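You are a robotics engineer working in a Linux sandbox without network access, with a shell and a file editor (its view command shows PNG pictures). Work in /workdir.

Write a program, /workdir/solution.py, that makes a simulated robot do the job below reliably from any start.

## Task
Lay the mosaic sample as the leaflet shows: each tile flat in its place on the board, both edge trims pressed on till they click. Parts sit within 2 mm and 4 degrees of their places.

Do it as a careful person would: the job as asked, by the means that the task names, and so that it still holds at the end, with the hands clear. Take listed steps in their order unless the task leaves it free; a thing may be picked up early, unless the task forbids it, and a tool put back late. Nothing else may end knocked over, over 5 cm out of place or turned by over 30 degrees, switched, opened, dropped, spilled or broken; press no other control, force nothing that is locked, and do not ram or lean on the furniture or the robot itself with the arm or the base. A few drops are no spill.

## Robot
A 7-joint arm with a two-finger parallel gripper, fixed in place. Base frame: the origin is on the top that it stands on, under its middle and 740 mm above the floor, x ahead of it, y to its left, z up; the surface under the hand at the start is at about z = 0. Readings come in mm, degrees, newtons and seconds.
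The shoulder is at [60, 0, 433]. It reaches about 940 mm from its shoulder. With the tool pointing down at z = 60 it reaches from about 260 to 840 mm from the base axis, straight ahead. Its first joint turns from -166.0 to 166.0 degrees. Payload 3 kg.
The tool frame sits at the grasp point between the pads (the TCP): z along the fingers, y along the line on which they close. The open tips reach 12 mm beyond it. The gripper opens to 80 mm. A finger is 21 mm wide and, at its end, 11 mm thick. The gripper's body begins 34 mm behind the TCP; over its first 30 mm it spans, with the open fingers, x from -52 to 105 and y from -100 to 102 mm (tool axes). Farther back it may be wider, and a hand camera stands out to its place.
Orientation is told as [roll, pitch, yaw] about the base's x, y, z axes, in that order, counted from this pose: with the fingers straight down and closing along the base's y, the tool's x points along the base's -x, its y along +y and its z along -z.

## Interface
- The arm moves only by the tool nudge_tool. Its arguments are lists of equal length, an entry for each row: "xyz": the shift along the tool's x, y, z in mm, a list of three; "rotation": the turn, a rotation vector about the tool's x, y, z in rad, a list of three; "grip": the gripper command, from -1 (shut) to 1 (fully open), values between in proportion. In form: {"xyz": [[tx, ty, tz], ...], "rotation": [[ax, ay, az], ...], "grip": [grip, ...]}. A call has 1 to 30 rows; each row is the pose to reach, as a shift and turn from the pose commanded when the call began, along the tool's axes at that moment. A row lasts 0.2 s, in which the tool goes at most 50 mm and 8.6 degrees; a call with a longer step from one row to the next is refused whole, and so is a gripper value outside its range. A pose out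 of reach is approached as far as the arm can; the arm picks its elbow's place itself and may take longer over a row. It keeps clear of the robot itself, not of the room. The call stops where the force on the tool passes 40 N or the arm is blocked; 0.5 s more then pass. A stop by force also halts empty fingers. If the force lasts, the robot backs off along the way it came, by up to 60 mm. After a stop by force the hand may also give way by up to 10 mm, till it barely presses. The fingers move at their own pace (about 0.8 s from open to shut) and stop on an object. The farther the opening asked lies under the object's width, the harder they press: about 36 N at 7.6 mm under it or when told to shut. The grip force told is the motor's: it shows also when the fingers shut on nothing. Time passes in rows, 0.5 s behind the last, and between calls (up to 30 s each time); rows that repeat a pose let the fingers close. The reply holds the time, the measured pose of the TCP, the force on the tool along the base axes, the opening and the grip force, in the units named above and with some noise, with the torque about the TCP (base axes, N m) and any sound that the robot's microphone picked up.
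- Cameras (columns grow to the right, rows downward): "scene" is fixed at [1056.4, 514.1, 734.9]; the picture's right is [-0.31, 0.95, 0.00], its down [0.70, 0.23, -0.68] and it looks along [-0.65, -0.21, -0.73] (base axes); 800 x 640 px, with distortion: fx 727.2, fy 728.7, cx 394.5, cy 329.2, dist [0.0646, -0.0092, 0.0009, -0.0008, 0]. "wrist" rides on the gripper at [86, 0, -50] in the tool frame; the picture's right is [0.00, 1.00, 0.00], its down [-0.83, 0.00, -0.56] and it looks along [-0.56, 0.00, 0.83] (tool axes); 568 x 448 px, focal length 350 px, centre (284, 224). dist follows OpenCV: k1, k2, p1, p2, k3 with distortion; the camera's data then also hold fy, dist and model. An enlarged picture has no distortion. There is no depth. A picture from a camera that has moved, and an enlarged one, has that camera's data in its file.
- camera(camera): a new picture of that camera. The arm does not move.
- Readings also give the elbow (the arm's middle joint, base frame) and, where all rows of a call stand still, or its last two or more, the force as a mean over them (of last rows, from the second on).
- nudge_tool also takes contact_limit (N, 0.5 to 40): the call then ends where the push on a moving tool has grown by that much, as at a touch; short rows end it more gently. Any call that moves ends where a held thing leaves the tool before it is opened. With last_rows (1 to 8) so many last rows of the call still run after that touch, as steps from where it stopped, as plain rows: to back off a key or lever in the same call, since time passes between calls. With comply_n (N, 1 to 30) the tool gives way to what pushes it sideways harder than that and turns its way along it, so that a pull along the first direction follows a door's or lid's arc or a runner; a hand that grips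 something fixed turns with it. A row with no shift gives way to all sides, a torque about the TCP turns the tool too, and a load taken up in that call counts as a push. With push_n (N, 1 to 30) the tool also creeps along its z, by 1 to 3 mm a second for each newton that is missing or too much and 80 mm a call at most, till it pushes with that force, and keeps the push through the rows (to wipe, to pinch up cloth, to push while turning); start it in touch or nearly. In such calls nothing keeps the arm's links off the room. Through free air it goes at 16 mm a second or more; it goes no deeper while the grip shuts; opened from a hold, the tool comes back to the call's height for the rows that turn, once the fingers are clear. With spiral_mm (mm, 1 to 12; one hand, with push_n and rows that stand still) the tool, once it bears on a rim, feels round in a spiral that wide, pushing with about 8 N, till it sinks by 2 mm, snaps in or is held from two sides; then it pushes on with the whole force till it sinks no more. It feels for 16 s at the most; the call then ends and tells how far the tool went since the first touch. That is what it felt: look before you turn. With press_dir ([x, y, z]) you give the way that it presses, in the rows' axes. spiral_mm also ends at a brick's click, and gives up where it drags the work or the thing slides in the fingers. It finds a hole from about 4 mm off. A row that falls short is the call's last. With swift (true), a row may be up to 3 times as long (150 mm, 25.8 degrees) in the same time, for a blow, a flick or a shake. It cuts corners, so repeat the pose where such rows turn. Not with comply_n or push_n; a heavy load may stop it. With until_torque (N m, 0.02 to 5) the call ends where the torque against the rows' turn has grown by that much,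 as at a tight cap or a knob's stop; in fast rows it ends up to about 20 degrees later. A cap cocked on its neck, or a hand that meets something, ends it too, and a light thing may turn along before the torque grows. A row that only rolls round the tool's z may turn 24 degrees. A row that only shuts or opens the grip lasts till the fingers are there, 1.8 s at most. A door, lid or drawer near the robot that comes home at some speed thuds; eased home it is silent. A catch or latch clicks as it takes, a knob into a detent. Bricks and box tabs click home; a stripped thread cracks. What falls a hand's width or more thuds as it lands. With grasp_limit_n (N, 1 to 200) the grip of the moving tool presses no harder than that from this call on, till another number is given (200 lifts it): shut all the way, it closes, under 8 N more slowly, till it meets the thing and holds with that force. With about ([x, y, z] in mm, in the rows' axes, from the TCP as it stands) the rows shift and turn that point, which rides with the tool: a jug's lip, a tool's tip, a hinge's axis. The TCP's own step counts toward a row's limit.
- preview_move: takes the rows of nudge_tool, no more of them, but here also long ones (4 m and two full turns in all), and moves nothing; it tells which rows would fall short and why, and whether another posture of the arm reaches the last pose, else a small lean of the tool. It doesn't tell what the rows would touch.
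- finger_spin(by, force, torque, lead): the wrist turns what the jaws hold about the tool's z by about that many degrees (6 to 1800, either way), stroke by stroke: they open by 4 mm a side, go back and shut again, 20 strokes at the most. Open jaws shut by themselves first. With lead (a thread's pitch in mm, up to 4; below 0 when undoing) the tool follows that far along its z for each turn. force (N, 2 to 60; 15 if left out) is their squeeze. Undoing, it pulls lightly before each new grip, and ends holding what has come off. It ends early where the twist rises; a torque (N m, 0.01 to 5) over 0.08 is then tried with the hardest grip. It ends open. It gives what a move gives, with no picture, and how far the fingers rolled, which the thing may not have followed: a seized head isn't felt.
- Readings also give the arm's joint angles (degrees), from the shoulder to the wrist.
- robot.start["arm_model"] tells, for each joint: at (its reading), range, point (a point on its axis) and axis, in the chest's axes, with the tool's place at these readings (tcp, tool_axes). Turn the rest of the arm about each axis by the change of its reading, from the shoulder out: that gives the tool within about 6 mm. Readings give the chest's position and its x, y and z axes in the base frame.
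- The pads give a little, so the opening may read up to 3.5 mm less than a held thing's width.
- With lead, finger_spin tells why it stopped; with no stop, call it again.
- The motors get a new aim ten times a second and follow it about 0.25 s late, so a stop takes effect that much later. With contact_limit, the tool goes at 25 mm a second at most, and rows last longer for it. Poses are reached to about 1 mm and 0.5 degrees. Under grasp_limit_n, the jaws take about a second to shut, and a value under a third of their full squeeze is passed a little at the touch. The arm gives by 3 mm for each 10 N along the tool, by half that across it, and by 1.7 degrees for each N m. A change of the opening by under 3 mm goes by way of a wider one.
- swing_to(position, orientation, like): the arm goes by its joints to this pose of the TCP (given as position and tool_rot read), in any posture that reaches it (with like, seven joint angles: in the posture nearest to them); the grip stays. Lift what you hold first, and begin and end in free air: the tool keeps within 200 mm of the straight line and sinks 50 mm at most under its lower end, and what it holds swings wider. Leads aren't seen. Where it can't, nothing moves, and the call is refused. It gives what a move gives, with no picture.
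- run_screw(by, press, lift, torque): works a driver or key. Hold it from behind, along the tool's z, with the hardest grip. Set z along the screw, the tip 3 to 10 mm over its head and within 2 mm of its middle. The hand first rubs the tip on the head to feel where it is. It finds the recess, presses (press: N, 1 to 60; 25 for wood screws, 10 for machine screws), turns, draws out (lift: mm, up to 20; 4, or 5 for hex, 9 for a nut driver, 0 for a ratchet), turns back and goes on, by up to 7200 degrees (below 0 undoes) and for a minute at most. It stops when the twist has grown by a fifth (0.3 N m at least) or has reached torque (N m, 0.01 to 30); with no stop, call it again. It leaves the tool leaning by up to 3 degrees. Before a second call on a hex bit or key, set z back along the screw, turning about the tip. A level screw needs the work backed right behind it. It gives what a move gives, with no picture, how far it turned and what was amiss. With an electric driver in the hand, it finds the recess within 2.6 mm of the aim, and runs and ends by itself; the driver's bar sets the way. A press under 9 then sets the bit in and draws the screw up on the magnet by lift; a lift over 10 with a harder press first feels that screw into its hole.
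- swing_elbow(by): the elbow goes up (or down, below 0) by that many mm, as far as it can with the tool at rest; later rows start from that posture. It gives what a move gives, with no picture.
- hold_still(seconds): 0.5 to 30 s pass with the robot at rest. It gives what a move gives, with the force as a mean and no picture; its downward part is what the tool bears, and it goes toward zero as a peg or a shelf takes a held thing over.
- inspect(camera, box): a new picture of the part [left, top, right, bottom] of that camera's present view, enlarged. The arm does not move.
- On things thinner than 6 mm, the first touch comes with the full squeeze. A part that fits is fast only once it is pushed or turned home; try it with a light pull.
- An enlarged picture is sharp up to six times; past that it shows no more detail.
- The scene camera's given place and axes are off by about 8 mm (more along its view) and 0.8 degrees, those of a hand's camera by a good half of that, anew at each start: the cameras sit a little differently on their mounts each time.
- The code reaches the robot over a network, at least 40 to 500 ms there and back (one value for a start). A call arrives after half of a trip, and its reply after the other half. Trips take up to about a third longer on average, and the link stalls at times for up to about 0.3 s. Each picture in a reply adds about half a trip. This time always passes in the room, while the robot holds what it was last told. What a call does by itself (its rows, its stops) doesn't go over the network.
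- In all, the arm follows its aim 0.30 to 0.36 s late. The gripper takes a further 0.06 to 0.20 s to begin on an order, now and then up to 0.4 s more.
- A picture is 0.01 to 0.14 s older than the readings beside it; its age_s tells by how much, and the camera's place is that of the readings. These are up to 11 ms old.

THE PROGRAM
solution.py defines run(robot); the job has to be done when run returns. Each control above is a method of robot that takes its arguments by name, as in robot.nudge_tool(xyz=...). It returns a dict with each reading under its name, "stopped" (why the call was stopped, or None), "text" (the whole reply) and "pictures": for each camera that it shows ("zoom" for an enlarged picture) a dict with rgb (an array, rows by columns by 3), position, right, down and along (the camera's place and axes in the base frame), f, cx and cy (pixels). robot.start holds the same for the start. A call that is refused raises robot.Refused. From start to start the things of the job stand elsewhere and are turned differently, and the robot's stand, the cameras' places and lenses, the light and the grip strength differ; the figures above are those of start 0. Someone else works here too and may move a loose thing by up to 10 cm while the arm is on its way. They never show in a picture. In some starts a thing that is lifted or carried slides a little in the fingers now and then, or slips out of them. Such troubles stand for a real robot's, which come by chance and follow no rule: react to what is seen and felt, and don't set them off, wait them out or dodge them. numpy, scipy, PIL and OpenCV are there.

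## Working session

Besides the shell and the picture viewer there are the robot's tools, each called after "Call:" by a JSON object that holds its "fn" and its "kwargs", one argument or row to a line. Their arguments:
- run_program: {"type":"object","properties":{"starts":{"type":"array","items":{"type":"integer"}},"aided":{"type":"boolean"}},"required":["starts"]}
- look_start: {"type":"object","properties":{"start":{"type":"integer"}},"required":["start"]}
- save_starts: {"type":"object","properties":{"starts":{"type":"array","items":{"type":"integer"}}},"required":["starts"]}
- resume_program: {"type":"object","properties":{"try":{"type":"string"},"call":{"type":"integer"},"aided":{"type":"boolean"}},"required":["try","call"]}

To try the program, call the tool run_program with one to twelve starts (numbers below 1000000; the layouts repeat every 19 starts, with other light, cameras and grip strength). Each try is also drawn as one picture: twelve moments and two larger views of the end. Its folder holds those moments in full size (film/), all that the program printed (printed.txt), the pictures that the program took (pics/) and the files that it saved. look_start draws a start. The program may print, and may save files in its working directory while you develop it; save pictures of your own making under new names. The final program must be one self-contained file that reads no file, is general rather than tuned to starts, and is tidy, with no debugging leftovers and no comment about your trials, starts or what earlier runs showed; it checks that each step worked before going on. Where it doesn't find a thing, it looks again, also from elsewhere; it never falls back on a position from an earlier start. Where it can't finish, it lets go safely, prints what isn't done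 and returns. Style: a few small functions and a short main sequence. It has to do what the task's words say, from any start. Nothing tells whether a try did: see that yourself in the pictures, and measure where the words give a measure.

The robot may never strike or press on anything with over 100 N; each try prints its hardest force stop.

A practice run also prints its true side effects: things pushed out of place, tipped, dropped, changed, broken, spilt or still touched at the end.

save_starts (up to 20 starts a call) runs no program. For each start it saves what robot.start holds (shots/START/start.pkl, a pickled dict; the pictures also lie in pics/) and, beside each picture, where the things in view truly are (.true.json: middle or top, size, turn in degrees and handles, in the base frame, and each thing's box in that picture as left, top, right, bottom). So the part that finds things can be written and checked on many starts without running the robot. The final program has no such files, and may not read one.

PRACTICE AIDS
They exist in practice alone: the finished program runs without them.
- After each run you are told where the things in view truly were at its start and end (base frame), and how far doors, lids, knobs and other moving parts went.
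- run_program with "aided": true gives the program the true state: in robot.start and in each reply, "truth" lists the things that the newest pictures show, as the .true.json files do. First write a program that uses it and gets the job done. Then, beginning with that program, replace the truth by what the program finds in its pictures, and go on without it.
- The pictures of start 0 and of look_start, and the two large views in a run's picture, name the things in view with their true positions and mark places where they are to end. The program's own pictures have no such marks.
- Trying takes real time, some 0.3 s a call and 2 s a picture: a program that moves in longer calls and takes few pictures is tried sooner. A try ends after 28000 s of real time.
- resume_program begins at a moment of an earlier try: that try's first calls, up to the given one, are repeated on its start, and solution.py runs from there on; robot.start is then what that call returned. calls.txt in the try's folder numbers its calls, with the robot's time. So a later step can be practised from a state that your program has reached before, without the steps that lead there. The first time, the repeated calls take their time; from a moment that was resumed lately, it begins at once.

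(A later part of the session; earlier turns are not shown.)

```bash
cd /workdir/dev; cat src/50_edges.py src/55_outline.py src/60_parts.py src/70_arm.py
```

```text
# ---------------------------------------------------------------- exact poses from edges

def loop(corners):
    return [(corners[i - 1], corners[i]) for i in range(len(corners))]


def rectangle(low, high, z):
    """The corners of a level rectangle, anticlockwise."""
    return np.array([(low[0], low[1], z), (high[0], low[1], z), (high[0], high[1], z), (low[0], high[1], z)])


def board_edges(eye):
    """The board's clean edges as seen from a point, each with its brighter side on the left."""
    edges = loop(rectangle(*LABEL, BOARD_TOP))
    edges += [(end + BOARD_MIDDLE, start + BOARD_MIDDLE)
              for start, end in part_edges(BOARD_SIZE, eye - BOARD_MIDDLE, 2.2)]
    for ends in RIBS:
        for start, end in itertools.permutations(np.c_[ends, [BOARD_TOP] * 2]):
            right = np.cross(end - start, (0, 0, 1)) / np.linalg.norm(end - start)
            slope = right @ (start - eye) / (eye[2] - BOARD_TOP)
            if slope > 0.15:
                far_side = right * max(0.38 + 4.17 * slope, 0.95 + 2.5 * slope)
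                edges.append((start + far_side, end + far_side))
    return edges


def leaflet_edges(eye):
    return loop(on_sheet(rectangle((-SHEET_WIDTH / 2, 0), (SHEET_WIDTH / 2, SHEET_LENGTH), 0)[:, :2]))


def part_edges(size, eye, rounding=1.0):
    """The upper edges of a rounded box that stand out against the ground, as seen from a point."""
    low, high = bounds(size, -rounding)
    edges = []
    for start, end in loop(rectangle(low, high, high[2])):
        grazing = np.cross((end - start) / np.linalg.norm(end - start), eye - start)
        if grazing[2] > -rounding:
            offset = rounding * grazing / np.linalg.norm(grazing)
            edges.append((start + offset, end + offset))
    return edges


def match_edges(view, pose, camera, edges, reach, signed, spacing):
    """Points on a model's edges, with the nearby edges of the picture that they belong to."""
    points, ahead = [], []
    for start, end in edges:
        length = np.linalg.norm(end - start)
        for part in np.linspace(2.5, length - 2.5, max(int(length / spacing), 4)) / length:
            points.append(start + part * (end - start))
            ahead.append(points[-1] + (end - start) / length)
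    if not points:
        return np.zeros((0, 3)), np.zeros((0, 2)), np.zeros((0, 2)), 0
    points = np.array(points)
    pixels = view.project(apply(pose, points), camera)
    along = view.project(apply(pose, ahead), camera) - pixels
    scale = view.focal / apply(inverse(camera) @ pose, points)[:, 2].clip(20)
    left = along[:, ::-1] * (1, -1) / (np.linalg.norm(along, axis=1, keepdims=True) + 1e-9)
    offsets = np.linspace(-1.4, 1.4, 57) * reach
    lines = pixels[:, None] + (left * scale[:, None])[:, None] * offsets[:, None]
    seen = sample(view.clear, lines[:, 8:-8]).min(1) > 0.99
    profile = np.mean([sample(view.rgb, lines + k * along[:, None]) for k in (-1, -0.5, 0, 0.5, 1)], 0)
    blur = max(2.0, 0.8 / (np.median(scale) * reach / 20))
    rise = gaussian_filter1d(profile, blur, axis=1, order=1) * blur * 2.5
    strength = np.linalg.norm(rise, axis=2) * (rise.sum(2) > 0 if signed else 1)
    merit = (strength.clip(max=60) + 0.1 * strength) * np.exp(-0.5 * (offsets / reach) ** 2)
    peak = 8 + merit[:, 8:-8].argmax(1)
    rows = np.arange(len(points))
    for _ in range(4):
        peak = (peak + np.argmax([strength[rows, peak + k] for k in (-1, 0, 1)], 0) - 1).clip(1, 55)
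    before, top, after = (strength[rows, peak + k] for k in (-1, 0, 1))
    shift = offsets[peak] + ((before - after) / (2 * (before + after - 2 * top) - 1e-6)).clip(-1, 1) * reach / 20
    good = seen & (top > 8)
    found = pixels + left * (scale * shift)[:, None]
    return points[good], found[good], (left / scale[:, None])[good], seen.sum()


def fit_edges(looks, place, spread, reaches, signed=False, spacing=4):
    """Fit small changes to (view, edges) pairs; place(changes, view) gives the model's and camera's frames.

    Returns the changes, their standard errors and the share of the visible edge points that fit.
    """
    def misses(changes):
        out = []
        for (view, _), (points, found, across, _) in zip(looks, matches):
            pose, camera = place(changes, view)
            out.append(((view.project(apply(pose, points), camera) - found) * across).sum(1))
        return np.concatenate(out)

    def cost(changes):
        miss = misses(changes) / noise
        return np.r_[np.sign(miss) * np.sqrt(np.log1p(miss ** 2)), changes / spread]

    changes = np.zeros(len(spread))
    for reach in reaches:
        noise, matches = reach / 4, []
        for view, edges in looks:
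            pose, camera = place(changes, view)
            eye = apply(inverse(pose), camera[:3, 3])
            matches.append(match_edges(view, pose, camera, edges(eye), reach, signed, spacing))
        fit = least_squares(cost, changes, x_scale=spread, max_nfev=12)
        changes = fit.x
    errors = np.sqrt(np.diag(inverse(fit.jac.T @ fit.jac)))
    fit_edges.dbg = (matches, misses(changes))
    return changes, errors, (abs(misses(changes)) < 2 * noise).sum() / max(sum(m[3] for m in matches), 1)


# ---------------------------------------------------------------- searching for a part's outline

def edge_field(view, blur):
    """The sharp edges of a view as vectors at twice the angle of their normal, with its mask behind them."""
    shade = cv2.GaussianBlur(np.sqrt(view.rgb + 20), (0, 0), 0.8)
    dx, dy = (cv2.Sobel(shade, -1, *order, scale=1 / 8) for order in ((1, 0), (0, 1)))
    doubled = np.dstack([(dx * dx - dy * dy).sum(2), 2 * (dx * dy).sum(2)])
    slope = np.sqrt(np.linalg.norm(doubled, axis=2)) + 1e-4
    weight = ramp(slope - cv2.medianBlur(np.uint8(np.clip(200 * slope, 0, 255)), 11) / 200, 0.02, 0.2)
    field = cv2.GaussianBlur(np.float32(doubled * (weight / slope ** 2)[..., None]), (0, 0), blur)
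    return np.dstack([field * view.clear[..., None], view.clear])


def outline_scores(view, field, size, poses):
    """For each of many poses, how well a part's visible edges lie on those of the picture."""
    low, high = bounds(size, -0.3)
    edges = np.array([loop(rectangle(low, high, z)) for z in (high[2], low[2])]).reshape(8, 2, 3)
    local = inverse(view.camera) @ poses
    ends = np.einsum("nij,ekj->neki", local[:, :3, :3], edges) + local[:, None, None, :3, 3]
    ends = np.float32(ends[..., :2] / ends[..., 2:].clip(1) * view.focal + view.centre)
    along = ends[:, :, 1] - ends[:, :, 0]
    steps = np.linspace(0.06, 0.94, 10, dtype=np.float32)[:, None]
    cosine, sine, clear = np.moveaxis(sample(field, ends[:, :, :1] + along[:, :, None] * steps).mean(2), -1, 0)
    angle = 2 * np.arctan2(along[..., 0], -along[..., 1])
    fit = cosine * np.cos(angle) + sine * np.sin(angle) + 0.25 * (1 - clear)
    eye = -np.einsum("nji,nj->ni", local[:, :3, :3], local[:, :3, 3])
    facing = np.cross(edges[:4, 1] - edges[:4, 0], eye[:, None] - edges[:4, 0])[..., 2] < 0
    return np.where(facing, (fit[:, :4] + fit[:, 4:]) / 2, fit[:, :4]).mean(1)


def search_pose(looks, size, pose, spread, count):
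    """Try ever smaller random changes to a pose on (view, field) pairs. Returns the best, and its score."""
    chance, best = np.random.default_rng(0), pose[None]
    for narrowing in (1, 0.35, 0.15, 0.07, 0.03):
        changes = chance.uniform(-narrowing, narrowing, (count, 6)) * spread
        poses = np.r_[best, best[chance.integers(len(best), size=count)] @ frames(changes)]
        scores = np.mean([outline_scores(view, field, size, poses) for view, field in looks], 0)
        best = poses[np.argsort(-scores)[:1 + int(narrowing * count / 100)]]
    return best[0], scores.max()


# ---------------------------------------------------------------- finding loose parts

CELL = 1.5


@dataclass
class Sighting:
    size: tuple
    pose: np.ndarray
    tint: np.ndarray
    score: float
    whole: bool


def stencil(size, yaw, sweep, shape=None, at=None):
    """Masks of a part's top face, of its whole outline and of a ring round that, on a grid of cells."""
    corners = apply(frame(yaw=yaw), rectangle(*bounds(size), 0))[:, :2] / CELL
    outline = np.r_[corners, corners + sweep * size[2] / CELL]
    if shape is None:
        at = np.ceil(abs(outline).max(0) + 4).astype(int)
        shape = 2 * at[::-1] + 1
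    top, whole = np.zeros((2, *shape), np.uint8)
    for mask, points in ((top, corners), (whole, outline)):
        cv2.fillConvexPoly(mask, cv2.convexHull(((points + at) * 16).astype(np.int32)), 1, shift=4)
    ring = cv2.dilate(whole, np.ones((7, 7), np.uint8)) - whole
    return cv2.erode(top, np.ones((3, 3), np.uint8)), whole, ring


def best_stencil(likeness, sizes, sweep):
    """The score, size, yaw and cell of the part that explains a patch of a likeness map best."""
    def score(size, yaw):
        top, _, ring = stencil(size, yaw, sweep)
        kernel = np.float32(top / top.sum() - ring / ring.sum())
        _, peak, _, at = cv2.minMaxLoc(cv2.filter2D(likeness, -1, kernel, borderType=cv2.BORDER_CONSTANT))
        return peak, size, yaw, at

    step = 3 if TRIM in sizes else 9
    _, size, yaw, _ = max(score(size, yaw) for size in sizes for yaw in range(0, 90 if size[0] == size[1] else 180, step))
    return max(score(size, yaw + turn * step / 3) for turn in (-1, 0, 1))


def table_tints(view, ground):
    """The picture's tints at a grid of points, less those of the wood around, and where they are known."""
    pixels = view.project(ground)
    clear = sample(view.clear, pixels) > 0.99
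    tint = cv2.GaussianBlur(sample(tints(view.rgb), pixels), (0, 0), 0.7)
    warm = clear & (tint[..., 1] - tint[..., 2] > 0.12)
    if warm.sum() < 200:
        return tint, clear & False
    wood = np.median(tint[warm], 0)
    plain = clear & (abs(tint - wood)[..., 1:] < (0.1, 0.25)).all(-1)
    coarse = np.where(plain[..., None], tint, wood)[::4, ::4]
    coarse = cv2.medianBlur(np.uint8(np.clip(128 + 200 * (coarse - wood), 0, 255)), 15)
    return tint - wood - (cv2.resize(np.float32(coarse), clear.shape[::-1]) - 128) / 200, clear


def ground_grid(middle, span, height):
    axis = np.arange(-span, span, CELL)
    return np.dstack([*np.meshgrid(middle[0] + axis, middle[1] + axis), np.full((len(axis),) * 2, height)])


def find_tiles(view, middle, span):
    """The tiles that lie flat on the table in a square round a point; they are all bluer than its wood."""
    ground = ground_grid(middle, span, 10.0)
    tint, clear = table_tints(view, ground)
    bright, red, blue = np.moveaxis(tint, -1, 0)
    likeness = ramp(blue - red, 0.11, 0.21)
    vivid, bluish = red < -0.45, blue + 0.25 * red > 0.17
    shades = [vivid & bluish, vivid & ~bluish, ~vivid & (bright > -0.4), ~vivid & (bright <= -0.4)]
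    solid = cv2.morphologyEx(np.uint8(likeness * clear > 0.5), cv2.MORPH_OPEN, np.ones((3, 3), np.uint8))
    count, blobs, stats, middles = cv2.connectedComponentsWithStats(solid)
    least, found = 210 / CELL ** 2, []
    for blob in range(1, count):
        left, top, width, height, area = stats[blob]
        if not least < area < 9000 / CELL ** 2 or max(width, height) * CELL > 150:
            continue
        crop = np.s_[max(top - 10, 0):top + height + 10, max(left - 10, 0):left + width + 10]
        eye = view.camera[:3, 3] - ground[int(middles[blob][1]), int(middles[blob][0])]
        sweep = eye[:2] / (eye[2] + 10)
        mine = blobs[crop] == blob
        rest = np.float32(np.where(clear[crop], likeness[crop], 0.45))
        while (rest * mine).sum() > least:
            patch = rest * (mine | (blobs[crop] == 0))
            best = best_stencil(patch, TILES, sweep)
            for shade in shades if best[0] < 0.75 else ():
                if least < (patch * shade[crop]).sum() < 0.85 * patch.sum():
                    best = max(best, best_stencil(patch * shade[crop], TILES, sweep))
            score, size, yaw, at = best
            face, whole, ring = (mask > 0 for mask in stencil(size, yaw, sweep, rest.shape, at))
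            if score < 0.6 or clear[crop][face].mean() < 0.6 or clear[crop][ring].mean() < 0.4:
                break
            rest[whole] = 0
            colour = np.median(tint[crop][face & clear[crop]], 0)
            pose = frame(*ground[crop][at[1], at[0]], yaw)
            found.append(Sighting(size, pose, colour, score, clear[crop][ring].mean() > 0.85))
    return found


def find_trims(view, middle, span):
    """The trims on the table, from their straight edges: their brass often mirrors the wood's own colour."""
    field, guesses = edge_field(view, 1.0), []
    segments = cv2.createLineSegmentDetector().detect(np.uint8(view.rgb[..., 2]))[0]
    for segment, height in itertools.product([] if segments is None else segments.reshape(-1, 2, 2), (0, TRIM[2])):
        start, end = (view.point_at(pixel, height)[:2] for pixel in segment)
        spare = TRIM[0] - np.linalg.norm(end - start)
        if (-15 < spare < 140 and abs(start - middle[:2]).max() < span and np.ptp(segment, axis=0).max() > 15
                and sample(view.clear, np.linspace(*segment, 9)).mean() > 0.7):
            edge = frame(*(start + end) / 2, TRIM[2], np.degrees(np.arctan2(*(end - start)[::-1])))
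            poses = edge @ frames(np.array([(x, y, 0, 0, 0, 0) for y in (-7, 7)
                                            for x in np.arange(-spare / 2 - 10, spare / 2 + 10, 1.5)]))
            scores = outline_scores(view, field, TRIM, poses)
            guesses.append((scores.max(), poses[scores.argmax()]))
    found, tint = [], tints(view.rgb)
    for _, guess in sorted(guesses, key=lambda guess: -guess[0])[:14]:
        pose, score = search_pose([(view, field)], TRIM, guess, (4, 3, 0, 2, 0, 0), 200)
        pixels = view.project(apply(pose, lattice((-88, -30, 0), (88, 30, 0), 6)))
        strips, clear = sample(tint, pixels).reshape(-1, 11, 3), sample(view.clear, pixels).reshape(-1, 11) > 0.5
        left, face, right = (np.median(strips[:, band][clear[:, band]], 0) if clear[:, band].any() else None
                             for band in (np.s_[:2], np.s_[5:6], np.s_[9:]))
        sides = [side for side in (left, right) if side is not None]
        if face is not None and sides:
            yellower = np.clip(np.mean(sides, 0)[2] - face[2], -0.3, 0.3)
            unlike = np.linalg.norm((sides[0] - sides[-1]) * (0.4, 1, 1))
            score += 0.2 + 0.7 * yellower - 0.25 * ramp(unlike, 0.08, 0.25)
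            found.append(Sighting(TRIM, pose, face, score, clear[:, 5].mean() > 0.9))
    found.sort(key=lambda seen: -seen.score)
    return [seen for rank, seen in enumerate(found) if not any(
        box_distance(apply(inverse(other.pose) @ seen.pose, lattice((-92, 0, 0), (92, 0, 0), 8)), *bounds(TRIM)).min() < 5
        for other in found[:rank])]


# ---------------------------------------------------------------- the arm
# A spot is an array (x, y, z, yaw, lean) of the hand; its yaw counts on past half a turn.

TOOL_AXES = np.diag([-1.0, 1.0, -1.0, 1.0])
SHOULDER = np.array([60.0, 0.0, 433.0])
TIP = 12.0                   # the fingertips reach this far beyond the grasp point
CARRY = 58.0                 # the hand's height on its way over the table
ROLL_RANGE = (-105, 200)     # the hand's yaw, counted from the arm's direction
STAND = [((-190, -130, 70), (150, 215, 100)), ((-110, -110, 0), (110, 110, 70)),
         ((-110, -95, 100), (135, 95, 520)), ((-190, 125, 100), (-105, 215, 900))]
HAND = np.r_[lattice((-33, -103, 34), (33, 103, 110), 16), lattice((-106, -26, 36), (-33, 26, 100), 16),
             lattice((33, -26, 34), (52, 26, 100), 16), lattice((-60, -60, 110), (60, 60, 290), 40)]


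class Trouble(Exception):
    """The job cannot go on."""


def azimuth(point):
    return np.degrees(np.arctan2(point[1] - SHOULDER[1], point[0] - SHOULDER[0]))


def radius(point):
    return np.hypot(point[0] - SHOULDER[0], point[1] - SHOULDER[1])


def make_spot(point, yaw, lean=0.0):
    """The spot at a point, with the yaw that suits the range of the wrist."""
    middle = azimuth(point) + np.mean(ROLL_RANGE)
    return np.array([*point[:3], middle + wrap(yaw - middle), lean])


def at_height(spot, z):
    return np.r_[spot[:2], z, spot[3:]]


def gate(spot, heading):
    """The spot itself or, near the stand, one further out, where the arm is free to rise and turn."""
    step = np.r_[10 * frame(yaw=heading)[:3, 0], 0, 0]
    return next(spot + k * step for k in itertools.count() if radius(spot + k * step) > 360)


def in_reach(spot):
    back = frame(*spot)[:3, 2]
    outward = frame(yaw=azimuth(spot))[:3, 0]
    outward -= back * (outward @ back)
    wrist = spot[:3] + 207 * back - 88 * outward / np.linalg.norm(outward)
    return (np.linalg.norm(wrist - SHOULDER) < 709 and radius(spot) > 140
            and ROLL_RANGE[0] <= spot[3] - azimuth(spot) <= ROLL_RANGE[1])


def fingers(opening):
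    """Points of both fingers with a little room round them, in the hand's frame."""
    x, y, z = lattice((-12, 0, -TIP), (12, 14, 24), 4).T
    finger = np.c_[x, opening / 2 - 1 + y * (1 + (z + TIP) / 40), z]
    return np.r_[finger, finger * (1, -1, 1)]


def line(start, end, step):
    count = int(max(np.linalg.norm(end[:3] - start[:3]) / step, np.linalg.norm(end[3:] - start[3:]) / 7.5)) + 1
    return list(np.linspace(start, end, count + 1)[1:])


def arc(start, end, step):
    """Spots from one to another, swinging round the arm's first joint."""
    first, last = (np.r_[np.radians(azimuth(spot)), radius(spot), spot[2:]] for spot in (start, end))
    path = np.linspace(first, last, int(1.15 * len(line(start, end, step))) + 2)[1:]
    return [np.r_[SHOULDER[0] + r * np.cos(a), SHOULDER[1] + r * np.sin(a), rest] for a, r, *rest in path]


class Arm:
    def __init__(self, robot):
        self.robot, self.reply, self.opening = robot, robot.start, 80.0
        self.sounds = ""
        self.resync()

    @property
    def hand(self):
        """The hand's frame as last measured."""
        roll, lean, yaw = self.reply["tool_rot"]
        return frame(*self.reply["position"], yaw, lean, roll)

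    @property
    def width(self):
        return self.reply["gripper_width"]

    def resync(self):
        self.aim = self.hand
        self.spot = make_spot(self.aim[:3, 3], *unframe(self.aim)[3:5])

    def rows(self, path):
        steps = [TOOL_AXES @ inverse(self.aim) @ frame(*spot) @ TOOL_AXES for spot in path]
        turns = Rotation.from_matrix([step[:3, :3] for step in steps]).as_rotvec()
        for spot, turn in zip(path, turns):
            if abs(spot[3] - self.spot[3]) > 90 and turn[2] * (spot[3] - self.spot[3]) > 0:
                turn *= 1 - 2 * np.pi / np.linalg.norm(turn)
        return {"xyz": [step[:3, 3].tolist() for step in steps], "rotation": turns.tolist(),
                "grip": [self.opening / 40 - 1] * len(path)}

    def can_follow(self, path):
        thinned = path[::-(len(path) // 30 + 1)][::-1]
        return not self.robot.preview_move(**self.rows(thinned)).get("would fall short")

    def follow(self, path, **options):
        """Go through the spots; False if something stopped the hand."""
        for first in range(0, len(path), 22):
            piece = path[first:first + 22]
            self.reply = self.robot.nudge_tool(**self.rows(piece), **options)
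            self.sounds += str(self.reply.get("heard", ""))
            self.spot, self.aim = piece[-1], frame(*piece[-1])
            if self.reply["stopped"] or np.linalg.norm(self.hand[:3, 3] - self.spot[:3]) > 8:
                self.resync()
                return False
        return True

    @property
    def twisted(self):
        """Whether the elbow has wandered sideways, where it costs reach and may meet the wall."""
        return abs(self.reply["joint angles"][2]) > 20

    def untwist(self):
        heading = azimuth(self.spot)
        self.reply = self.robot.swing_elbow(by=200)
        try:
            self.reply = self.robot.swing_to(position=self.reply["position"], orientation=self.reply["tool_rot"],
                                             like=[heading, 15, 0, 145, 0, 20, heading - self.spot[3]])
        except self.robot.Refused:
            pass
        self.resync()

    def move(self, spot, step=30, **options):
        return self.follow(line(self.spot, spot, step) + [spot], **options)

    def rise(self, z):
        return self.move(at_height(self.spot, max(z, self.spot[2])), 15)

    def lower(self, z, force, step=3):
        """Go down to a height; True if the hand met something first."""
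        return not self.follow(line(self.spot, at_height(self.spot, z), step), contact_limit=force)

    def grip(self, opening, **options):
        self.opening = min(opening, 80)
        self.follow([self.spot] * 3, **options)

    def settle(self, spot, within, turn=180.0):
        """Ease to a spot again and again, till the readings lie within the given error of it."""
        self.move(spot, 3)
        for attempt in range(40):
            error = unframe(inverse(frame(*spot)) @ self.hand)
            slack = 1 + attempt / 40
            askew = abs(error[3]) > turn * slack
            if (abs(error[:3]) < np.multiply(within, slack)).all() and not askew:
                return True
            self.aim = self.aim @ frame(*0.15 * error)
            self.follow([spot + (0, 0, 0.5, (-1) ** attempt * 2 * askew, 0)] * (1 + 2 * askew) + [spot])
        return False
```

```bash
cd /workdir/dev; cat src/80_bench.py src/85_look.py
```

```text
# ---------------------------------------------------------------- what the robot knows of the bench

@dataclass(eq=False)
class Part:
    colour: str
    size: tuple
    place: np.ndarray            # its frame when laid, in the board's frame
    pose: np.ndarray = None      # where it lies, if known
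    laid: bool = False
    dropped: bool = False        # it may lie anyhow, and its pose is only a guess
    misses: int = 0              # grips that failed on it

    def __str__(self):
        return f"{self.colour} {NAMES[self.size]}"

    def body(self, pose=None, margin=0.0):
        return apply(self.pose if pose is None else pose, lattice(*bounds(self.size, margin), 8))

    def lies_flat(self, pose):
        return abs(self.body(pose)[:, 2].max() - self.size[2]) < 3


class Bench:
    """The board, the leaflet and the parts, kept up to date from the cameras."""

    def __init__(self, robot):
        self.robot, self.arm = robot, Arm(robot)
        self.parts = [Part(colour, size, frame(x, y, BOARD_TOP + size[2], yaw))
                      for colour, size, (x, y, yaw) in STEPS]
        self.board = self.leaflet = None
        self.held = self.in_hand = None
        self.camera_error = {"wrist": np.eye(4), "scene": np.eye(4)}
        self.mount = inverse(self.arm.hand) @ camera_frame(robot.start["pictures"]["wrist"])
        self.table = None            # a patch known to be table top
        self.record = None           # a spot, and the view of the board from there after the last step
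        self.searched = []           # places where a close look did not find the part expected
        self.surveys = 0

    # ---- room

    @property
    def middle(self):
        return apply(self.board, BOARD_MIDDLE)

    def board_points(self, margin=0.0):
        return apply(self.board, BOARD_MIDDLE + lattice(*bounds(BOARD_SIZE, margin), 40))

    def leaflet_points(self):
        face = on_sheet(lattice((-SHEET_WIDTH / 2 - 6, -8), (SHEET_WIDTH / 2 + 6, SHEET_LENGTH + 6), 40))
        return apply(self.leaflet, np.r_[face, lattice((-215, 0, 0), (215, LEAFLET_DEPTH + 5, 0), 40)])

    def over_table(self, points):
        return (self.table.find_simplex(np.reshape(points, (len(points), -1))[:, :2]) >= 0).all()

    def room(self, points):
        """How far some points stay from the leaflet, the wall behind it and the robot's stand."""
        gaps = [box_distance(points, *box).min() + 5 for box in STAND]
        if self.leaflet is not None:
            x, y, z = apply(inverse(self.leaflet), points).T
            lean = np.radians(SHEET_LEAN)
            outside = [z * np.sin(lean) - y * np.cos(lean), abs(x) - SHEET_WIDTH / 2, z - SHEET_LENGTH * np.cos(lean) - 3]
            gaps += [np.max(outside, 0).min() - 4, LEAFLET_DEPTH + 30 - y.max()]
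        return min(gaps)

    def hand_room(self, spot):
        points = HAND if self.held is None else np.r_[HAND, self.held.body(self.in_hand)]
        return self.room(apply(frame(*spot), points))

    def gap(self, points, but):
        """How far some points stay from the board and from all parts but one."""
        things = [(part.pose, part.size) for part in self.parts if part.pose is not None and part is not but]
        things.append((self.board @ frame(*BOARD_MIDDLE), BOARD_SIZE))
        things.append((self.board @ frame(z=BOARD_TOP + GRID_SIZE[2]), GRID_SIZE))
        things += [(self.board @ frame(x, y, BOARD_TOP + STUD_SIZE[2]), STUD_SIZE)
                   for x in (-STUD_X, STUD_X) for y in (-STUD_Y, STUD_Y)]
        return min(box_distance(apply(inverse(pose), points), *bounds(size)).min() for pose, size in things)

    # ---- moving about

    def ways(self, start, goal):
        """Lists of stops between two spots, low and direct ones first."""
        lowest = max(start[2], goal[2], CARRY)
        for z in [lowest] + [z for z in (130, 220, 330) if z > lowest]:
            if z < 140:
                yield [at_height(start, z), at_height(goal, z)]
            for towards in ([] if self.board is None else [self.middle]) + [None]:
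                first, last = (gate(at_height(spot, max(spot[2], CARRY)),
                                    azimuth(spot if towards is None else towards - spot[:3] + SHOULDER))
                               for spot in (start, goal))
                for turning in [None, first, last] if towards is None else [None, first, last, towards]:
                    turn = [] if turning is None else [np.r_[turning[:2], z, spot[3], 0] for spot in (start, goal)]
                    yield [at_height(start, first[2]), first, at_height(first, z), *turn,
                           at_height(last, z), last, at_height(goal, last[2])]

    def routes(self, goal):
        """Free paths to a spot. Those that carry a part past the table's edge come last."""
        start, known, risky = self.arm.spot, [], []
        least = min(15, self.hand_room(start) - 1, self.hand_room(goal) - 1)
        for stops, shape in itertools.product(self.ways(start, goal), (line, arc)):
            legs = [(a, b) for a, b in itertools.pairwise([start, *stops, goal]) if abs(b - a).max() > 0.5]
            path = np.array([spot for leg in legs for spot in shape(*leg, 38)] + [goal])
            if any(old.shape == path.shape and abs(old - path).max() < 20 for old in known):
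                continue
            known.append(path)
            if all(in_reach(spot) and self.hand_room(spot) > least for spot in path if abs(spot - start)[:2].max() > 1):
                if self.held is None or self.over_table(path):
                    yield list(path)
                else:
                    risky.append(list(path))
        yield from risky

    def go(self, goal, *onward):
        """Move to a spot, provided that the arm can get there and then on to the further spots."""
        for path in itertools.islice(self.routes(goal), 5):
            if self.arm.can_follow(path + list(onward)):
                arrived = self.arm.follow(path + [goal])
                if arrived and self.arm.twisted and goal[2] > 160 and self.hand_room(goal) > 70:
                    self.arm.untwist()
                return arrived
        return False

    # ---- looking

    def look(self, camera="wrist", box=None):
        """A new view, with the robot itself and what it holds masked out."""
        height, width = self.robot.start["pictures"][camera]["rgb"].shape[:2]
        picture = self.robot.inspect(camera=camera, box=box or [0, 0, width, height])["pictures"]["zoom"]
        view = View(picture, camera_frame(picture) @ self.camera_error[camera])
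        hand, half = self.arm.hand, self.arm.width / 2
        finger = np.r_[lattice((-13, half - 2, -15), (13, half + 15, -15)), lattice((-15, half - 2, 36), (15, half + 36, 36))]
        for side in (1, -1):
            view.hide(apply(hand, finger * (1, side, 1)))
        for box in STAND:
            view.hide(lattice(*box, 50))
        if self.held is not None:
            view.hide(self.held.body(hand @ self.in_hand, 4))
        if camera == "scene":
            joints = [SHOULDER, self.arm.reply["elbow"], apply(hand, (0, 0, 230))]
            for link in itertools.pairwise(joints):
                view.hide(np.concatenate([lattice(np.subtract(end, 80), np.add(end, 80)) for end in link]))
            view.hide(apply(hand, HAND))
        return view

    def hide_laid(self, view):
        for part in self.parts:
            if part.laid:
                view.hide(part.body(margin=2))
        return view

    def laid_edges(self, eye):
        """The edges of the laid tiles that stand out against the joints, in the board's frame."""
        return [apply(part.place, edge) for part in self.parts if part.laid and part.colour not in ("black", "gold")
                for edge in part_edges(part.size, apply(inverse(part.place), eye))]

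    def note_parts(self, view, middle, span):
        """Bring the loose parts' poses up to date from a view; returns the sighting of each one seen."""
        view.hide(self.leaflet_points())
        view.hide(self.board_points(3))
        self.hide_laid(view)
        sightings = find_tiles(view, middle, span) + find_trims(view, middle, span)
        parts = [part for part in self.parts if not part.laid and part is not self.held]
        costs = np.array([[self.misfit(part, seen) for seen in sightings] + [6.5] * len(parts) for part in parts])
        matched = {parts[row]: sightings[column] for row, column in zip(*linear_sum_assignment(costs))
                   if column < len(sightings)}
        for part, seen in matched.items():
            part.pose = seen.pose if seen.whole else part.pose
        view.sightings = sightings
        return matched

    def misfit(self, part, seen):
        """How badly a sighting suits a part. Away from the part's last place, only a plain one will do."""
        colour = 1 if part.size == TRIM else np.linalg.norm((seen.tint - COLOURS[part.colour]) / (0.35, 0.2, 0.12))
        moved = 100 if part.pose is None else np.linalg.norm(part.pose[:2, 3] - seen.pose[:2, 3])
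        if seen.size == part.size and moved < 25 and seen.score > 0.65:
            return colour + moved / 25
        if seen.size == part.size and moved < 180 and seen.score > (0.65 if part.dropped else 0.8) and seen.whole:
            doubt = sum(np.linalg.norm(point - seen.pose[:2, 3]) < 25 for point in self.searched)
            return colour + 2 + 5 * (1 - seen.score) + 2 * doubt
        return 100.0


# ---------------------------------------------------------------- looking round

def look_spots(bench, point, yaws, offsets, lean=0.0):
    """Reachable spots that face a point from the given (distance, height) offsets, with nothing between."""
    for (distance, z), yaw in itertools.product(offsets, yaws):
        spot = make_spot(at_height(point - distance * frame(yaw=yaw)[:3, 0], z), yaw, lean)
        sight_line = np.linspace((frame(*spot) @ bench.mount)[:3, 3], point, 30)
        if in_reach(spot) and bench.hand_room(spot) > 15 and bench.room(sight_line) > 3:
            yield spot


def go_to_one(bench, spots, tries=6):
    """Move to the first of some spots that the arm can get to."""
    return any(bench.go(spot) for spot in itertools.islice(spots, tries))


def yaws_near(yaw, step=30):
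    return yaw + np.array(sorted(range(-180, 180, step), key=abs))


def find_fixtures(bench):
    """Find the board and the leaflet roughly: with the scene camera, else from over where that points."""
    bench.arm.rise(340)
    first = bench.look("scene")
    aim = first.point_at(first.centre, 0)
    spots = (np.r_[SHOULDER[:2] + reach * frame(yaw=azimuth(aim) + turn)[:2, 0], 340, azimuth(aim) + roll, 0]
             for reach, turn in ((400, 0), (580, 0), (400, -25), (400, 25)) for roll in (0, 90, 180, -90))
    views = [first]
    while True:
        for view in views:
            if bench.leaflet is None:
                bench.leaflet = find_pattern(view, LEAFLET_PATTERN)
            if bench.board is None:
                bench.board = find_pattern(view, BOARD_PATTERN)
        if bench.board is not None and bench.leaflet is not None:
            return first
        if not go_to_one(bench, spots):
            raise Trouble("the board or the leaflet is nowhere to be seen")
        views = [bench.look("scene"), bench.look()]


def measure_board(bench, mount_spread):
    """Fit the board's frame, and the seat of the hand camera, to views from all sides."""
    views, rolls = [], [-90, 0, 90, 180]
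    for roll in rolls if bench.arm.spot[3] - azimuth(bench.arm.spot) < 45 else rolls[::-1]:
        for offset in ((50, 200), (0, 85)) if roll % 180 or not views else ((0, 85), (50, 200)):
            yaws = azimuth(bench.middle) + roll + np.array([0, 12, -12])
            if go_to_one(bench, look_spots(bench, bench.middle, yaws, [offset])):
                views.append(bench.look())
    rough = [find_pattern(view, BOARD_PATTERN) for view in views if view.camera[2, 3] > 200]
    rough = [unframe(inverse(bench.board) @ pose) for pose in rough if pose is not None]
    if len(views) < 4 or not rough:
        return False
    set_board(bench, bench.board @ frame(*np.median(rough, 0)))
    changes, _, share = fit_edges(
        [(bench.hide_laid(view), board_edges) for view in views],
        lambda c, view: (bench.board @ frame(c[0], c[1], 0, c[2]), view.camera @ frame(*c[3:])),
        np.r_[20, 20, 5, np.repeat([5, 0.6], 3) * mount_spread], (12, 8, 4, 2, 1.2, 1.2), signed=True)
    measure_board.dbg = changes, share, len(views), len(rough)
    if share > 0.6:
        set_board(bench, bench.board @ frame(changes[0], changes[1], 0, changes[2]))
        bench.camera_error["wrist"] = bench.camera_error["wrist"] @ frame(*changes[3:])
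    return share > 0.6


def set_board(bench, pose):
    bench.board = pose
    for part in bench.parts:
        if part.laid:
            part.pose = pose @ part.place


def fit_level(looks, pose, reaches, **options):
    """Slide and turn a frame on the table till its edges fit. Returns it, its errors and the share that fits."""
    changes, errors, share = fit_edges(looks, lambda c, view: (pose @ frame(c[0], c[1], 0, c[2]), view.camera),
                                       np.ones(3) * reaches[0], reaches, **options)
    return pose @ frame(changes[0], changes[1], 0, changes[2]), errors, share


def measure_leaflet(bench):
    yaws = yaws_near(unframe(bench.leaflet)[3] + 90, 20)
    for spot in itertools.islice(look_spots(bench, apply(bench.leaflet, (0, -15, 5)), yaws, [(150, 320), (220, 320)], 10), 4):
        if bench.go(spot):
            view = bench.look()
            rough = find_pattern(view, LEAFLET_PATTERN)
            if rough is not None:
                pose, _, share = fit_level([(view, leaflet_edges)], rough, (8, 5, 4), spacing=10)
                bench.leaflet = pose if share > 0.3 else rough
                return True
    return False


def correct_scene_camera(bench, view):
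    """Shift the scene camera till it sees the board and the leaflet where the hand camera found them."""
    pairs = [(pattern[0][::10], pose, find_pattern(view, pattern))
             for pattern, pose in ((BOARD_PATTERN, bench.board), (LEAFLET_PATTERN, bench.leaflet))]

    def cost(changes):
        misses = [view.project(apply(pose, points), view.camera @ frame(*changes)) - view.project(apply(seen, points))
                  for points, pose, seen in pairs if seen is not None]
        return np.concatenate([changes / (8, 8, 14, 0.8, 0.8, 0.8)] + [miss.ravel() / 8 for miss in misses])

    bench.camera_error["scene"] = frame(*least_squares(cost, np.zeros(6)).x)
    view.camera = view.camera @ bench.camera_error["scene"]


def survey(bench, wanted):
    """Look from high up, from one place after another, till the wanted parts are found."""
    lookouts = list(itertools.product((0, 180, 90), (0, -280, 280)))
    for _ in lookouts:
        if all(part.pose is not None for part in wanted):
            break
        turn, along = lookouts[bench.surveys % len(lookouts)]
        bench.surveys += 1
        point = bench.middle + bench.leaflet[:3, :3] @ (along, 80, 0)
        if go_to_one(bench, look_spots(bench, point, yaws_near(azimuth(point) + turn), [(100, 300), (200, 300)])):
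            bench.note_parts(bench.look(), point, 400)
            bench.note_parts(bench.look("scene"), bench.middle, 540)
    return all(part.pose is not None for part in wanted)


def keep_record(bench):
    """Take a view of the board, against which anything that falls on it will show."""
    spots = look_spots(bench, bench.middle, yaws_near(bench.arm.spot[3]), [(60, 200)])
    if not go_to_one(bench, spots):
        raise Trouble("the board cannot be looked over")
    view = bench.look()
    for part in bench.parts:
        if part.pose is not None and not part.laid:
            view.hide(part.body(margin=6))
    bench.record = bench.arm.spot, view


def get_ready(bench):
    scene = find_fixtures(bench)
    if not (measure_board(bench, 1) or measure_board(bench, 1)):
        raise Trouble("the board cannot be made out clearly")
    if not measure_leaflet(bench):
        raise Trouble("the leaflet cannot be made out clearly")
    correct_scene_camera(bench, scene)
    bench.note_parts(scene, bench.middle, 540)
    survey(bench, bench.parts)
    tiles = [part.body(margin=10) for part in bench.parts if part.pose is not None and part.size != TRIM]
    bench.table = Delaunay(np.concatenate([*tiles, bench.board_points(), bench.leaflet_points(), [(0, 0, 0)]])[:, :2])
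    keep_record(bench)


def sight(bench, part):
    """Measure a loose part from close by. False, and its pose forgotten, if it is not about there."""
    tried = []
    for _ in range(5):
        before = part.pose[:3, 3]
        yaws = [grasp.spot[3] for grasp in grasps(bench, part, part.pose)] + list(yaws_near(bench.arm.spot[3]))
        yaws = [yaw for yaw in yaws if all(abs(wrap(yaw - old)) > 50 for old in tried)]
        offsets = [(0, 90), (45, 130)] * (part.size != TRIM and not tried) + [(45, 170), (110, 190), (150, 240)]
        if not go_to_one(bench, look_spots(bench, before, yaws, offsets), 12):
            break
        view = bench.look()
        seen = bench.note_parts(view, before, 240).get(part)
        if seen is None:
            tried.append(bench.arm.spot[3])
        elif np.linalg.norm(seen.pose[:3, 3] - before) < 25:
            part.pose = seen.pose
            if part.size != TRIM:
                looks = [(view, lambda eye: part_edges(part.size, eye))]
                pose, _, share = fit_level(looks, seen.pose, (3, 2, 1.2), spacing=3)
                part.pose = pose if share > 0.5 else seen.pose
            sight.dbg = seen.score, seen.whole, seen.tint, part.pose
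            return True
        else:
            tried = []
    bench.searched.append(part.pose[:2, 3])
    part.pose = None
    return False


# ---------------------------------------------------------------- finding a part that fell

def change_on_board(bench, part):
    """The rough pose of a part that has come to lie on or against the board since the record, or None."""
    spot, before = bench.record
    if not bench.go(spot):
        return None
    now, ground = bench.look(), ground_grid(bench.middle, 210, 28.0)
    clear = np.all([sample(view.clear, view.project(ground)) > 0.99 for view in (before, now)], 0)
    old, new = (cv2.GaussianBlur(sample(tints(view.rgb), view.project(ground)), (0, 0), 0.8) for view in (before, now))
    change = np.linalg.norm(new - old - np.median((new - old)[clear], 0), axis=2)
    near = box_distance(apply(inverse(bench.board), ground) - BOARD_MIDDLE, *bounds(BOARD_SIZE)) < part.size[0] / 2 + 20
    likeness = np.float32(ramp(change, 0.08, 0.25) * clear * near)
    eye = now.camera[:3, 3] - bench.middle
    score, _, yaw, at = best_stencil(likeness, [part.size], eye[:2] / eye[2])
    change_on_board.dbg = score
    return frame(*ground[at[1], at[0]], yaw) if score > 0.25 else None


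def fit_freely(bench, part, rough):
    """Fit a part's pose, however it may lean, to views from three sides. None if nothing fits."""
    looks, first = [], bench.arm.spot[3]
    offsets = [(70, 200), (130, 220)] if part.size == TRIM else [(10, 120), (60, 150), (130, 200)]
    for turn in (0, 120, 240):
        if go_to_one(bench, look_spots(bench, rough[:3, 3], first + turn + np.array([0, 25, -25]), offsets)):
            view = bench.look()
            looks.append((view, edge_field(view, 2.0)))
    spread = (25, 9, 12, 5, 9, 12) if part.size == TRIM else (9, 9, 12, 14, 24, 24)
    pose, score = search_pose(looks, part.size, rough, spread, 15000) if looks else (None, 0)
    fit_freely.dbg = score, len(looks)
    return pose if score > 0.25 else None


def find_dropped(bench, part):
    """Find how a part lies that slipped out or did not seat: at the board, else on the table."""
    rough = change_on_board(bench, part)
    pose = None if rough is None else fit_freely(bench, part, rough)
    if pose is None and (sight(bench, part) or survey(bench, [part])):
        pose = fit_freely(bench, part, part.pose)
    if pose is not None:
        x, y, _, yaw, _, _ = unframe(pose)
        part.pose = frame(x, y, part.size[2], yaw) if part.lies_flat(pose) else pose
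    part.dropped = part.pose is None
```

```bash
cd /workdir/dev; cat src/90_job.py
```

```text
# ---------------------------------------------------------------- picking up and putting down

SQUEEZE = 15         # newtons
RELEASE = 38.8       # the hand's height with the fingertips just above laid tiles
SKIM = 2.5           # the fingertips keep this far above the table


@dataclass
class Grasp:
    spot: np.ndarray
    opening: float
    width: float = None          # what the fingers should close to; unknown for a rough pinch


def low_spot(point, yaw, lean):
    """The spot over a point in which the lowest corner of the fingertips is as high as that point."""
    corner = apply(frame(lean=lean), (10.5 * np.sign(lean), 0, -TIP))
    return make_spot(at_height(point, point[2] - corner[2]), yaw, lean)


def fits(bench, part, spot, opening, margin=0.0):
    """Whether the hand has room at a low spot, touching nothing but the given part."""
    further = spot + np.r_[margin * frame(yaw=azimuth(spot))[:3, 0], 0, 0]
    hand, tips = (apply(frame(*spot), points) for points in (HAND, fingers(opening)))
    return (hand[:, 2].min() > 7 and in_reach(spot) and in_reach(further) and bench.room(hand) > 6 + margin
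            and min(bench.room(tips), bench.gap(tips, part)) > 0.7 + margin / 3 and bench.gap(hand, part) > 5)


def grasps(bench, part, pose, margin=0.0):
    """The square grips on a part that lies flat at a pose, best first. A trim is held so that one end shows."""
    aside, depth = (-14, 5.0) if part.size == TRIM else (0, 6.5)
    found = []
    for quarter, spare in itertools.product((0, 2) if part.size == TRIM else range(4), (14, 8)):
        turned, width = pose @ frame(yaw=90 * quarter) @ frame(aside, 0, -depth), part.size[1 - quarter % 2]
        spot = low_spot(turned[:3, 3], unframe(turned)[3], 0)
        if fits(bench, part, spot, width + spare, margin):
            gap = bench.gap(apply(frame(*spot), fingers(width + spare)), part)
            cost = abs(spot[3] - bench.arm.spot[3]) / 180 + (width > part.size[1]) + 30 / bench.hand_room(spot)
            found.append((cost + (14 - spare) / 3 + 10 / (gap + 3), Grasp(spot, width + spare, width)))
    return [grasp for _, grasp in sorted(found, key=lambda option: option[0])]


def cross_sections(part):
    """Lines across a part that join two opposite sides, as (awkwardness, middle, yaw, width)."""
    face = lattice((-part.size[0] / 2, -part.size[1] / 2, 0), (part.size[0] / 2, part.size[1] / 2, 0), 1.5)
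    for turn, aside in itertools.product(np.arange(0, 360, 7.5), np.linspace(-1, 1, 7)):
        x, y, _ = apply(frame(yaw=-turn), face).T
        x = x - aside * (x.max() - 8)
        gripped, near = abs(x) < 8, y[abs(x) < 14]
        span = abs(face[gripped][y[gripped].argmax()] - face[gripped][y[gripped].argmin()])
        if (span > np.subtract(part.size, 2)).any() and np.ptp(near) < (30 if part.size == TRIM else 72):
            section = part.pose @ frame(yaw=turn) @ frame(-x.mean(), (near.max() + near.min()) / 2)
            top = section[2, 3] - abs(section[2, 1]) * np.ptp(near) / 2
            yield abs(wrap(turn, 90)) / 12 + 3 * abs(aside), at_height(section[:3, 3], top), unframe(section)[3], np.ptp(near)


def pinches(bench, part):
    """Rough grips, good enough to move a part: off its middle, askew or leaning. The plainest come first."""
    options = itertools.product((0, 12, -12, 20, -20, -24, 28, 34), cross_sections(part))
    depths = (7.5,) if part.lies_flat(part.pose) else (7.5, 6, 4.5, 3)
    for lean, (_, top, yaw, width) in sorted(options, key=lambda option: abs(option[0]) / 10 + option[1][0]):
        for depth, spare in itertools.product(depths, (14, 8)):
            spot = low_spot(at_height(top, max(top[2] - depth, SKIM)), yaw, lean)
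            if fits(bench, part, spot, width + spare):
                yield Grasp(spot, width + spare)
                break


def is_handy(bench, part, pose):
    """Whether a part at that pose would lie well on the table, where it is easy to grip."""
    return (bench.over_table(part.body(pose)) and radius(pose[:3, 3]) > 260
            and bench.room(part.body(pose)) > 20 and bool(grasps(bench, part, pose, 15)))


def pushes(bench, part):
    """Paths along which the shut fingers shove a part over the table, to where it can be gripped."""
    for distance, quarter in itertools.product((30, 45, 60, 80, 110), range(4)):
        facing = part.pose @ frame(yaw=90 * quarter)
        way = np.linspace(0, distance, 12)[:, None] * facing[:3, 0]
        swept = np.concatenate([part.body() + shift for shift in way[1:]])
        if (grasps(bench, part, frame(*way[-1]) @ part.pose, 5) and bench.over_table(swept)
                and bench.gap(swept, part) > 3 and bench.room(swept) > 8):
            behind = at_height(apply(facing, (-part.size[quarter % 2] / 2 - 15, 0, 0)), SKIM)
            for lean, turn in itertools.product((0, 10, -10, 20, -20), (0, 180, 14, -14, 166, 194)):
                path = [low_spot(behind + shift, unframe(facing)[3] + turn, leaning)
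                        for shift, leaning in zip(way, np.linspace(lean, 0, len(way)))]
                if all(fits(bench, part, spot, 0) for spot in path):
                    yield path


def shove(bench, part):
    """Push a part that cannot be gripped out of its corner. False if there is no way to."""
    arm = bench.arm
    arm.opening = 0
    for path in itertools.islice(pushes(bench, part), 10):
        if bench.go(at_height(path[0], path[0][2] + 20), *path):
            arm.grip(0)
            if not arm.lower(path[0][2], 4):
                arm.follow(path, contact_limit=8)
                part.pose = frame(*(arm.spot - path[0])[:2]) @ part.pose
            arm.rise(CARRY)
            return True
    return False


def measure_hold(bench):
    """See how far along the fingers the gripped part sits. False if it does not sit squarely."""
    part = bench.held
    view = bench.look(box=None if part.size == TRIM else [142, 224, 426, 448])
    view.clear[2:-2, 2:-2] = 1
    view.camera = bench.mount @ bench.camera_error["wrist"]
    spread = np.r_[abs(bench.in_hand[0, :3]) * 9, 0, 0, 0]
    pose, score = search_pose([(view, edge_field(view, 2.0))], part.size, bench.in_hand, spread, 120)
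    shift = pose[0, 3] - bench.in_hand[0, 3]
    bench.in_hand[0, 3] += shift if part.size == TRIM or abs(shift) > 1.5 else shift / 2
    measure_hold.dbg = shift, score
    return score > 0.3


def pick(bench, part, grasp):
    """Grip the part below the hand and lift it. True if it sits squarely in the fingers."""
    arm, rough, square = bench.arm, grasp.width is None, False
    arm.grip(grasp.opening)
    if not arm.lower(grasp.spot[2], 4) or not part.lies_flat(part.pose):
        if not rough:
            arm.settle(grasp.spot, (0.6, 0.8, 0.4))
        arm.grip(0, grasp_limit_n=SQUEEZE)
        if arm.width > 11:
            bench.held, bench.in_hand = part, inverse(arm.hand) @ part.pose
        if arm.width > 11 and not rough and abs(arm.width + 0.8 - grasp.width) < 2:
            x, _, z, yaw, _, _ = unframe(bench.in_hand)
            bench.in_hand = frame(x, 0, z, 90 * round(yaw / 90))
            square = measure_hold(bench)
    if bench.held is None:
        arm.grip(grasp.opening)
        part.misses += 1
        part.dropped = not part.lies_flat(part.pose) or part.misses % 3 == 0
    arm.rise(max(CARRY, grasp.spot[2] + 35))
    return square


def still_held(bench):
    """False if the hand is empty. A part that has slipped out is expected somewhere below it."""
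    if bench.held is not None and bench.arm.width < 8:
        x, y, _, yaw, _, _ = unframe(bench.arm.hand @ bench.in_hand)
        bench.held.pose, bench.held.dropped = frame(x, y, bench.held.size[2], yaw), True
        bench.held = None
    return bench.held is not None


def let_go(bench, pose, spare):
    bench.arm.grip(bench.arm.width + spare)
    bench.held.pose, bench.held = pose, None


def set_down(bench):
    """Lay the held part on a free patch of the table, near by and well within reach."""
    part, arm = bench.held, bench.arm
    start, (x, y, _, yaw, _, _) = arm.spot, unframe(arm.hand @ bench.in_hand)
    shifts = sorted((shift for shift in lattice((-400, -400, 0), (400, 400, 0), 20) if np.linalg.norm(shift) > 30),
                    key=lambda shift: np.linalg.norm(shift) + 2 * max(abs(radius(start[:3] + shift) - 510) - 190, 0))
    for clearance, shift in itertools.product((25, 12), shifts):
        pose = frame(*shift) @ frame(x, y, part.size[2], yaw)
        spot = low_spot(at_height(start[:3] + shift, SKIM), *start[3:])
        if (bench.gap(part.body(pose), part) > clearance and is_handy(bench, part, pose)
                and fits(bench, part, spot, arm.width + 20)):
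            arrived = bench.go(at_height(spot, start[2]), spot)
            if arrived:
                arm.lower(spot[2], 4)
            if still_held(bench) and arrived:
                let_go(bench, pose, 14)
            if bench.held is None:
                arm.rise(CARRY)
                return
    raise Trouble(f"there is no room to put the {part} down")


def approach(bench, options):
    """Bring the hand over the first of some grips that the arm can reach, and return that."""
    for grasp in options:
        bench.arm.opening = min(grasp.opening, 80)
        if bench.go(at_height(grasp.spot, grasp.spot[2] + 24), grasp.spot):
            return grasp
    return None


def fetch(bench, part):
    """One try at getting a part into the hand. True if it sits there squarely."""
    if part.dropped:
        find_dropped(bench, part)
        if part.pose is not None and np.linalg.norm((bench.board @ part.place - part.pose)[:3, 3]) < 3:
            if press_home(bench, part):
                return False
    if not survey(bench, [part]):
        raise Trouble(f"the {part} is nowhere to be seen")
    if part.lies_flat(part.pose) and not sight(bench, part):
        return False
    flat = part.lies_flat(part.pose)
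    grasp = approach(bench, grasps(bench, part, part.pose)[part.misses // 2:]) if flat else None
    if grasp is None and flat and part.size == TRIM and shove(bench, part):
        return False
    grasp = grasp or approach(bench, itertools.islice(pinches(bench, part), part.misses // 2, 40))
    if grasp is None and flat:
        shove(bench, part)
    return grasp is not None and pick(bench, part, grasp)


# ---------------------------------------------------------------- laying

def laying_spots(bench, part, in_hand):
    """The hand's spots that bring a part over its place, those that face the board's middle first."""
    options = []
    for turn in range(0, 360, 90 if part.size[0] == part.size[1] else 180):
        hand = bench.board @ part.place @ frame(yaw=turn) @ inverse(in_hand)
        spot = make_spot(at_height(hand[:3, 3], CARRY), unframe(hand)[3])
        if in_reach(spot) and bench.hand_room(at_height(spot, RELEASE)) > 7:
            options.append((abs(spot[3] - bench.arm.spot[3]) / 4 + apply(inverse(hand), bench.middle)[0], spot))
    return [spot for _, spot in sorted(options, key=lambda option: option[0])]


def board_in_place(bench):
    """Check the board from where the hand is; if it has moved, find it anew and return False."""
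    view = bench.look()
    looks = [(bench.hide_laid(copy.deepcopy(view)), board_edges), (view, bench.laid_edges)]
    pose, errors, share = fit_level(looks, bench.board, (4, 2, 1.2), signed=True)
    moved = abs(unframe(inverse(bench.board) @ pose)[[0, 1, 3]])
    board_in_place.dbg = moved, errors, share
    if share > 0.6 and (moved < 1 + 2 * errors).all():
        return True
    if not measure_board(bench, 0.1):
        bench.board = None
        find_fixtures(bench)
        if not measure_board(bench, 0.1):
            raise Trouble("the board cannot be made out clearly")
    keep_record(bench)
    return False


def feel_height(arm, point, force):
    """Press the shut fingertips down on a point; returns how far above it they meet something."""
    spot = np.r_[point[:2], point[2] + TIP, arm.spot[3:]]
    arm.move(at_height(spot, arm.spot[2]))
    arm.lower(spot[2] - 4 - 0.3 * force, force, 1.5)
    height = arm.hand[2, 3] - spot[2]
    arm.rise(spot[2] + max(height, 0) + 8)
    return height


def press_home(bench, part):
    """Press on a part at its place, a trim till it clicks, and feel whether it lies at its proper height."""
    arm, pose = bench.arm, bench.board @ part.place
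    arm.opening = 0
    arm.rise(CARRY - 6)
    if not go_to_one(bench, [make_spot(at_height(pose[:3, 3], CARRY - 6), yaw) for yaw in yaws_near(arm.spot[3], 90)]):
        return False
    arm.grip(0)
    if part.size == TRIM:
        heights = [feel_height(arm, apply(pose, (x, 0, 0)), 20) for x in (0, -STUD_X, STUD_X)]
        part.laid = max(heights[1:]) < 0.9 and min(heights) > -1.5
    else:
        heights = [feel_height(arm, pose[:3, 3], 4)]
        part.laid = abs(heights[0]) < 0.8
    press_home.dbg = heights, arm.sounds
    arm.sounds = ""
    part.pose, part.dropped = pose, not part.laid
    arm.rise(CARRY)
    return part.laid


def carry(bench, part):
    """Bring the held part over its place; returns the hand's spot there, or None."""
    for _ in range(3):
        for spot in laying_spots(bench, part, bench.in_hand):
            arrived = bench.go(spot, at_height(spot, RELEASE))
            if not still_held(bench):
                return None
            if arrived:
                if board_in_place(bench):
                    return spot
                break
        if not still_held(bench):
            return None
    return None


def place(bench, part):
    """Lower the held part to its place, let it drop in and press it home."""
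    arm, spot = bench.arm, carry(bench, part)
    if spot is None:
        return
    arm.settle(spot, (1.5, 1.5, 1.5), 0.25 if part.size == TRIM else 0.5)
    if part.size == TRIM:
        arm.lower(RELEASE + 4, 4)
        arm.settle(at_height(spot, max(RELEASE + 4, arm.spot[2])), (0.4, 0.35, 0.5))
        arm.lower(RELEASE - 0.3, 4, 1)
    else:
        arm.lower(RELEASE + 1, 4)
        arm.settle(at_height(spot, max(RELEASE, arm.spot[2] - 1)), (0.35, 0.35, 0.4))
    let_go(bench, bench.board @ part.place, 7)
    arm.rise(CARRY - 6)
    press_home(bench, part)


def lay(bench, part):
    """Lay one part, starting over whenever a step has not worked."""
    for _ in range(12):
        if fetch(bench, part):
            place(bench, part)
        if still_held(bench):
            set_down(bench)
        if part.laid:
            keep_record(bench)
            return
        if bench.arm.twisted:
            bench.go(bench.record[0])
    raise Trouble(f"the {part} could not be laid")


def run(robot):
    bench = Bench(robot)
    try:
        get_ready(bench)
        for part in bench.parts:
            lay(bench, part)
    except (Trouble, robot.Refused) as trouble:
        print("Stopped:", trouble)
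    bench.arm.rise(150)
    print("not laid:", [str(part) for part in bench.parts if not part.laid])
```

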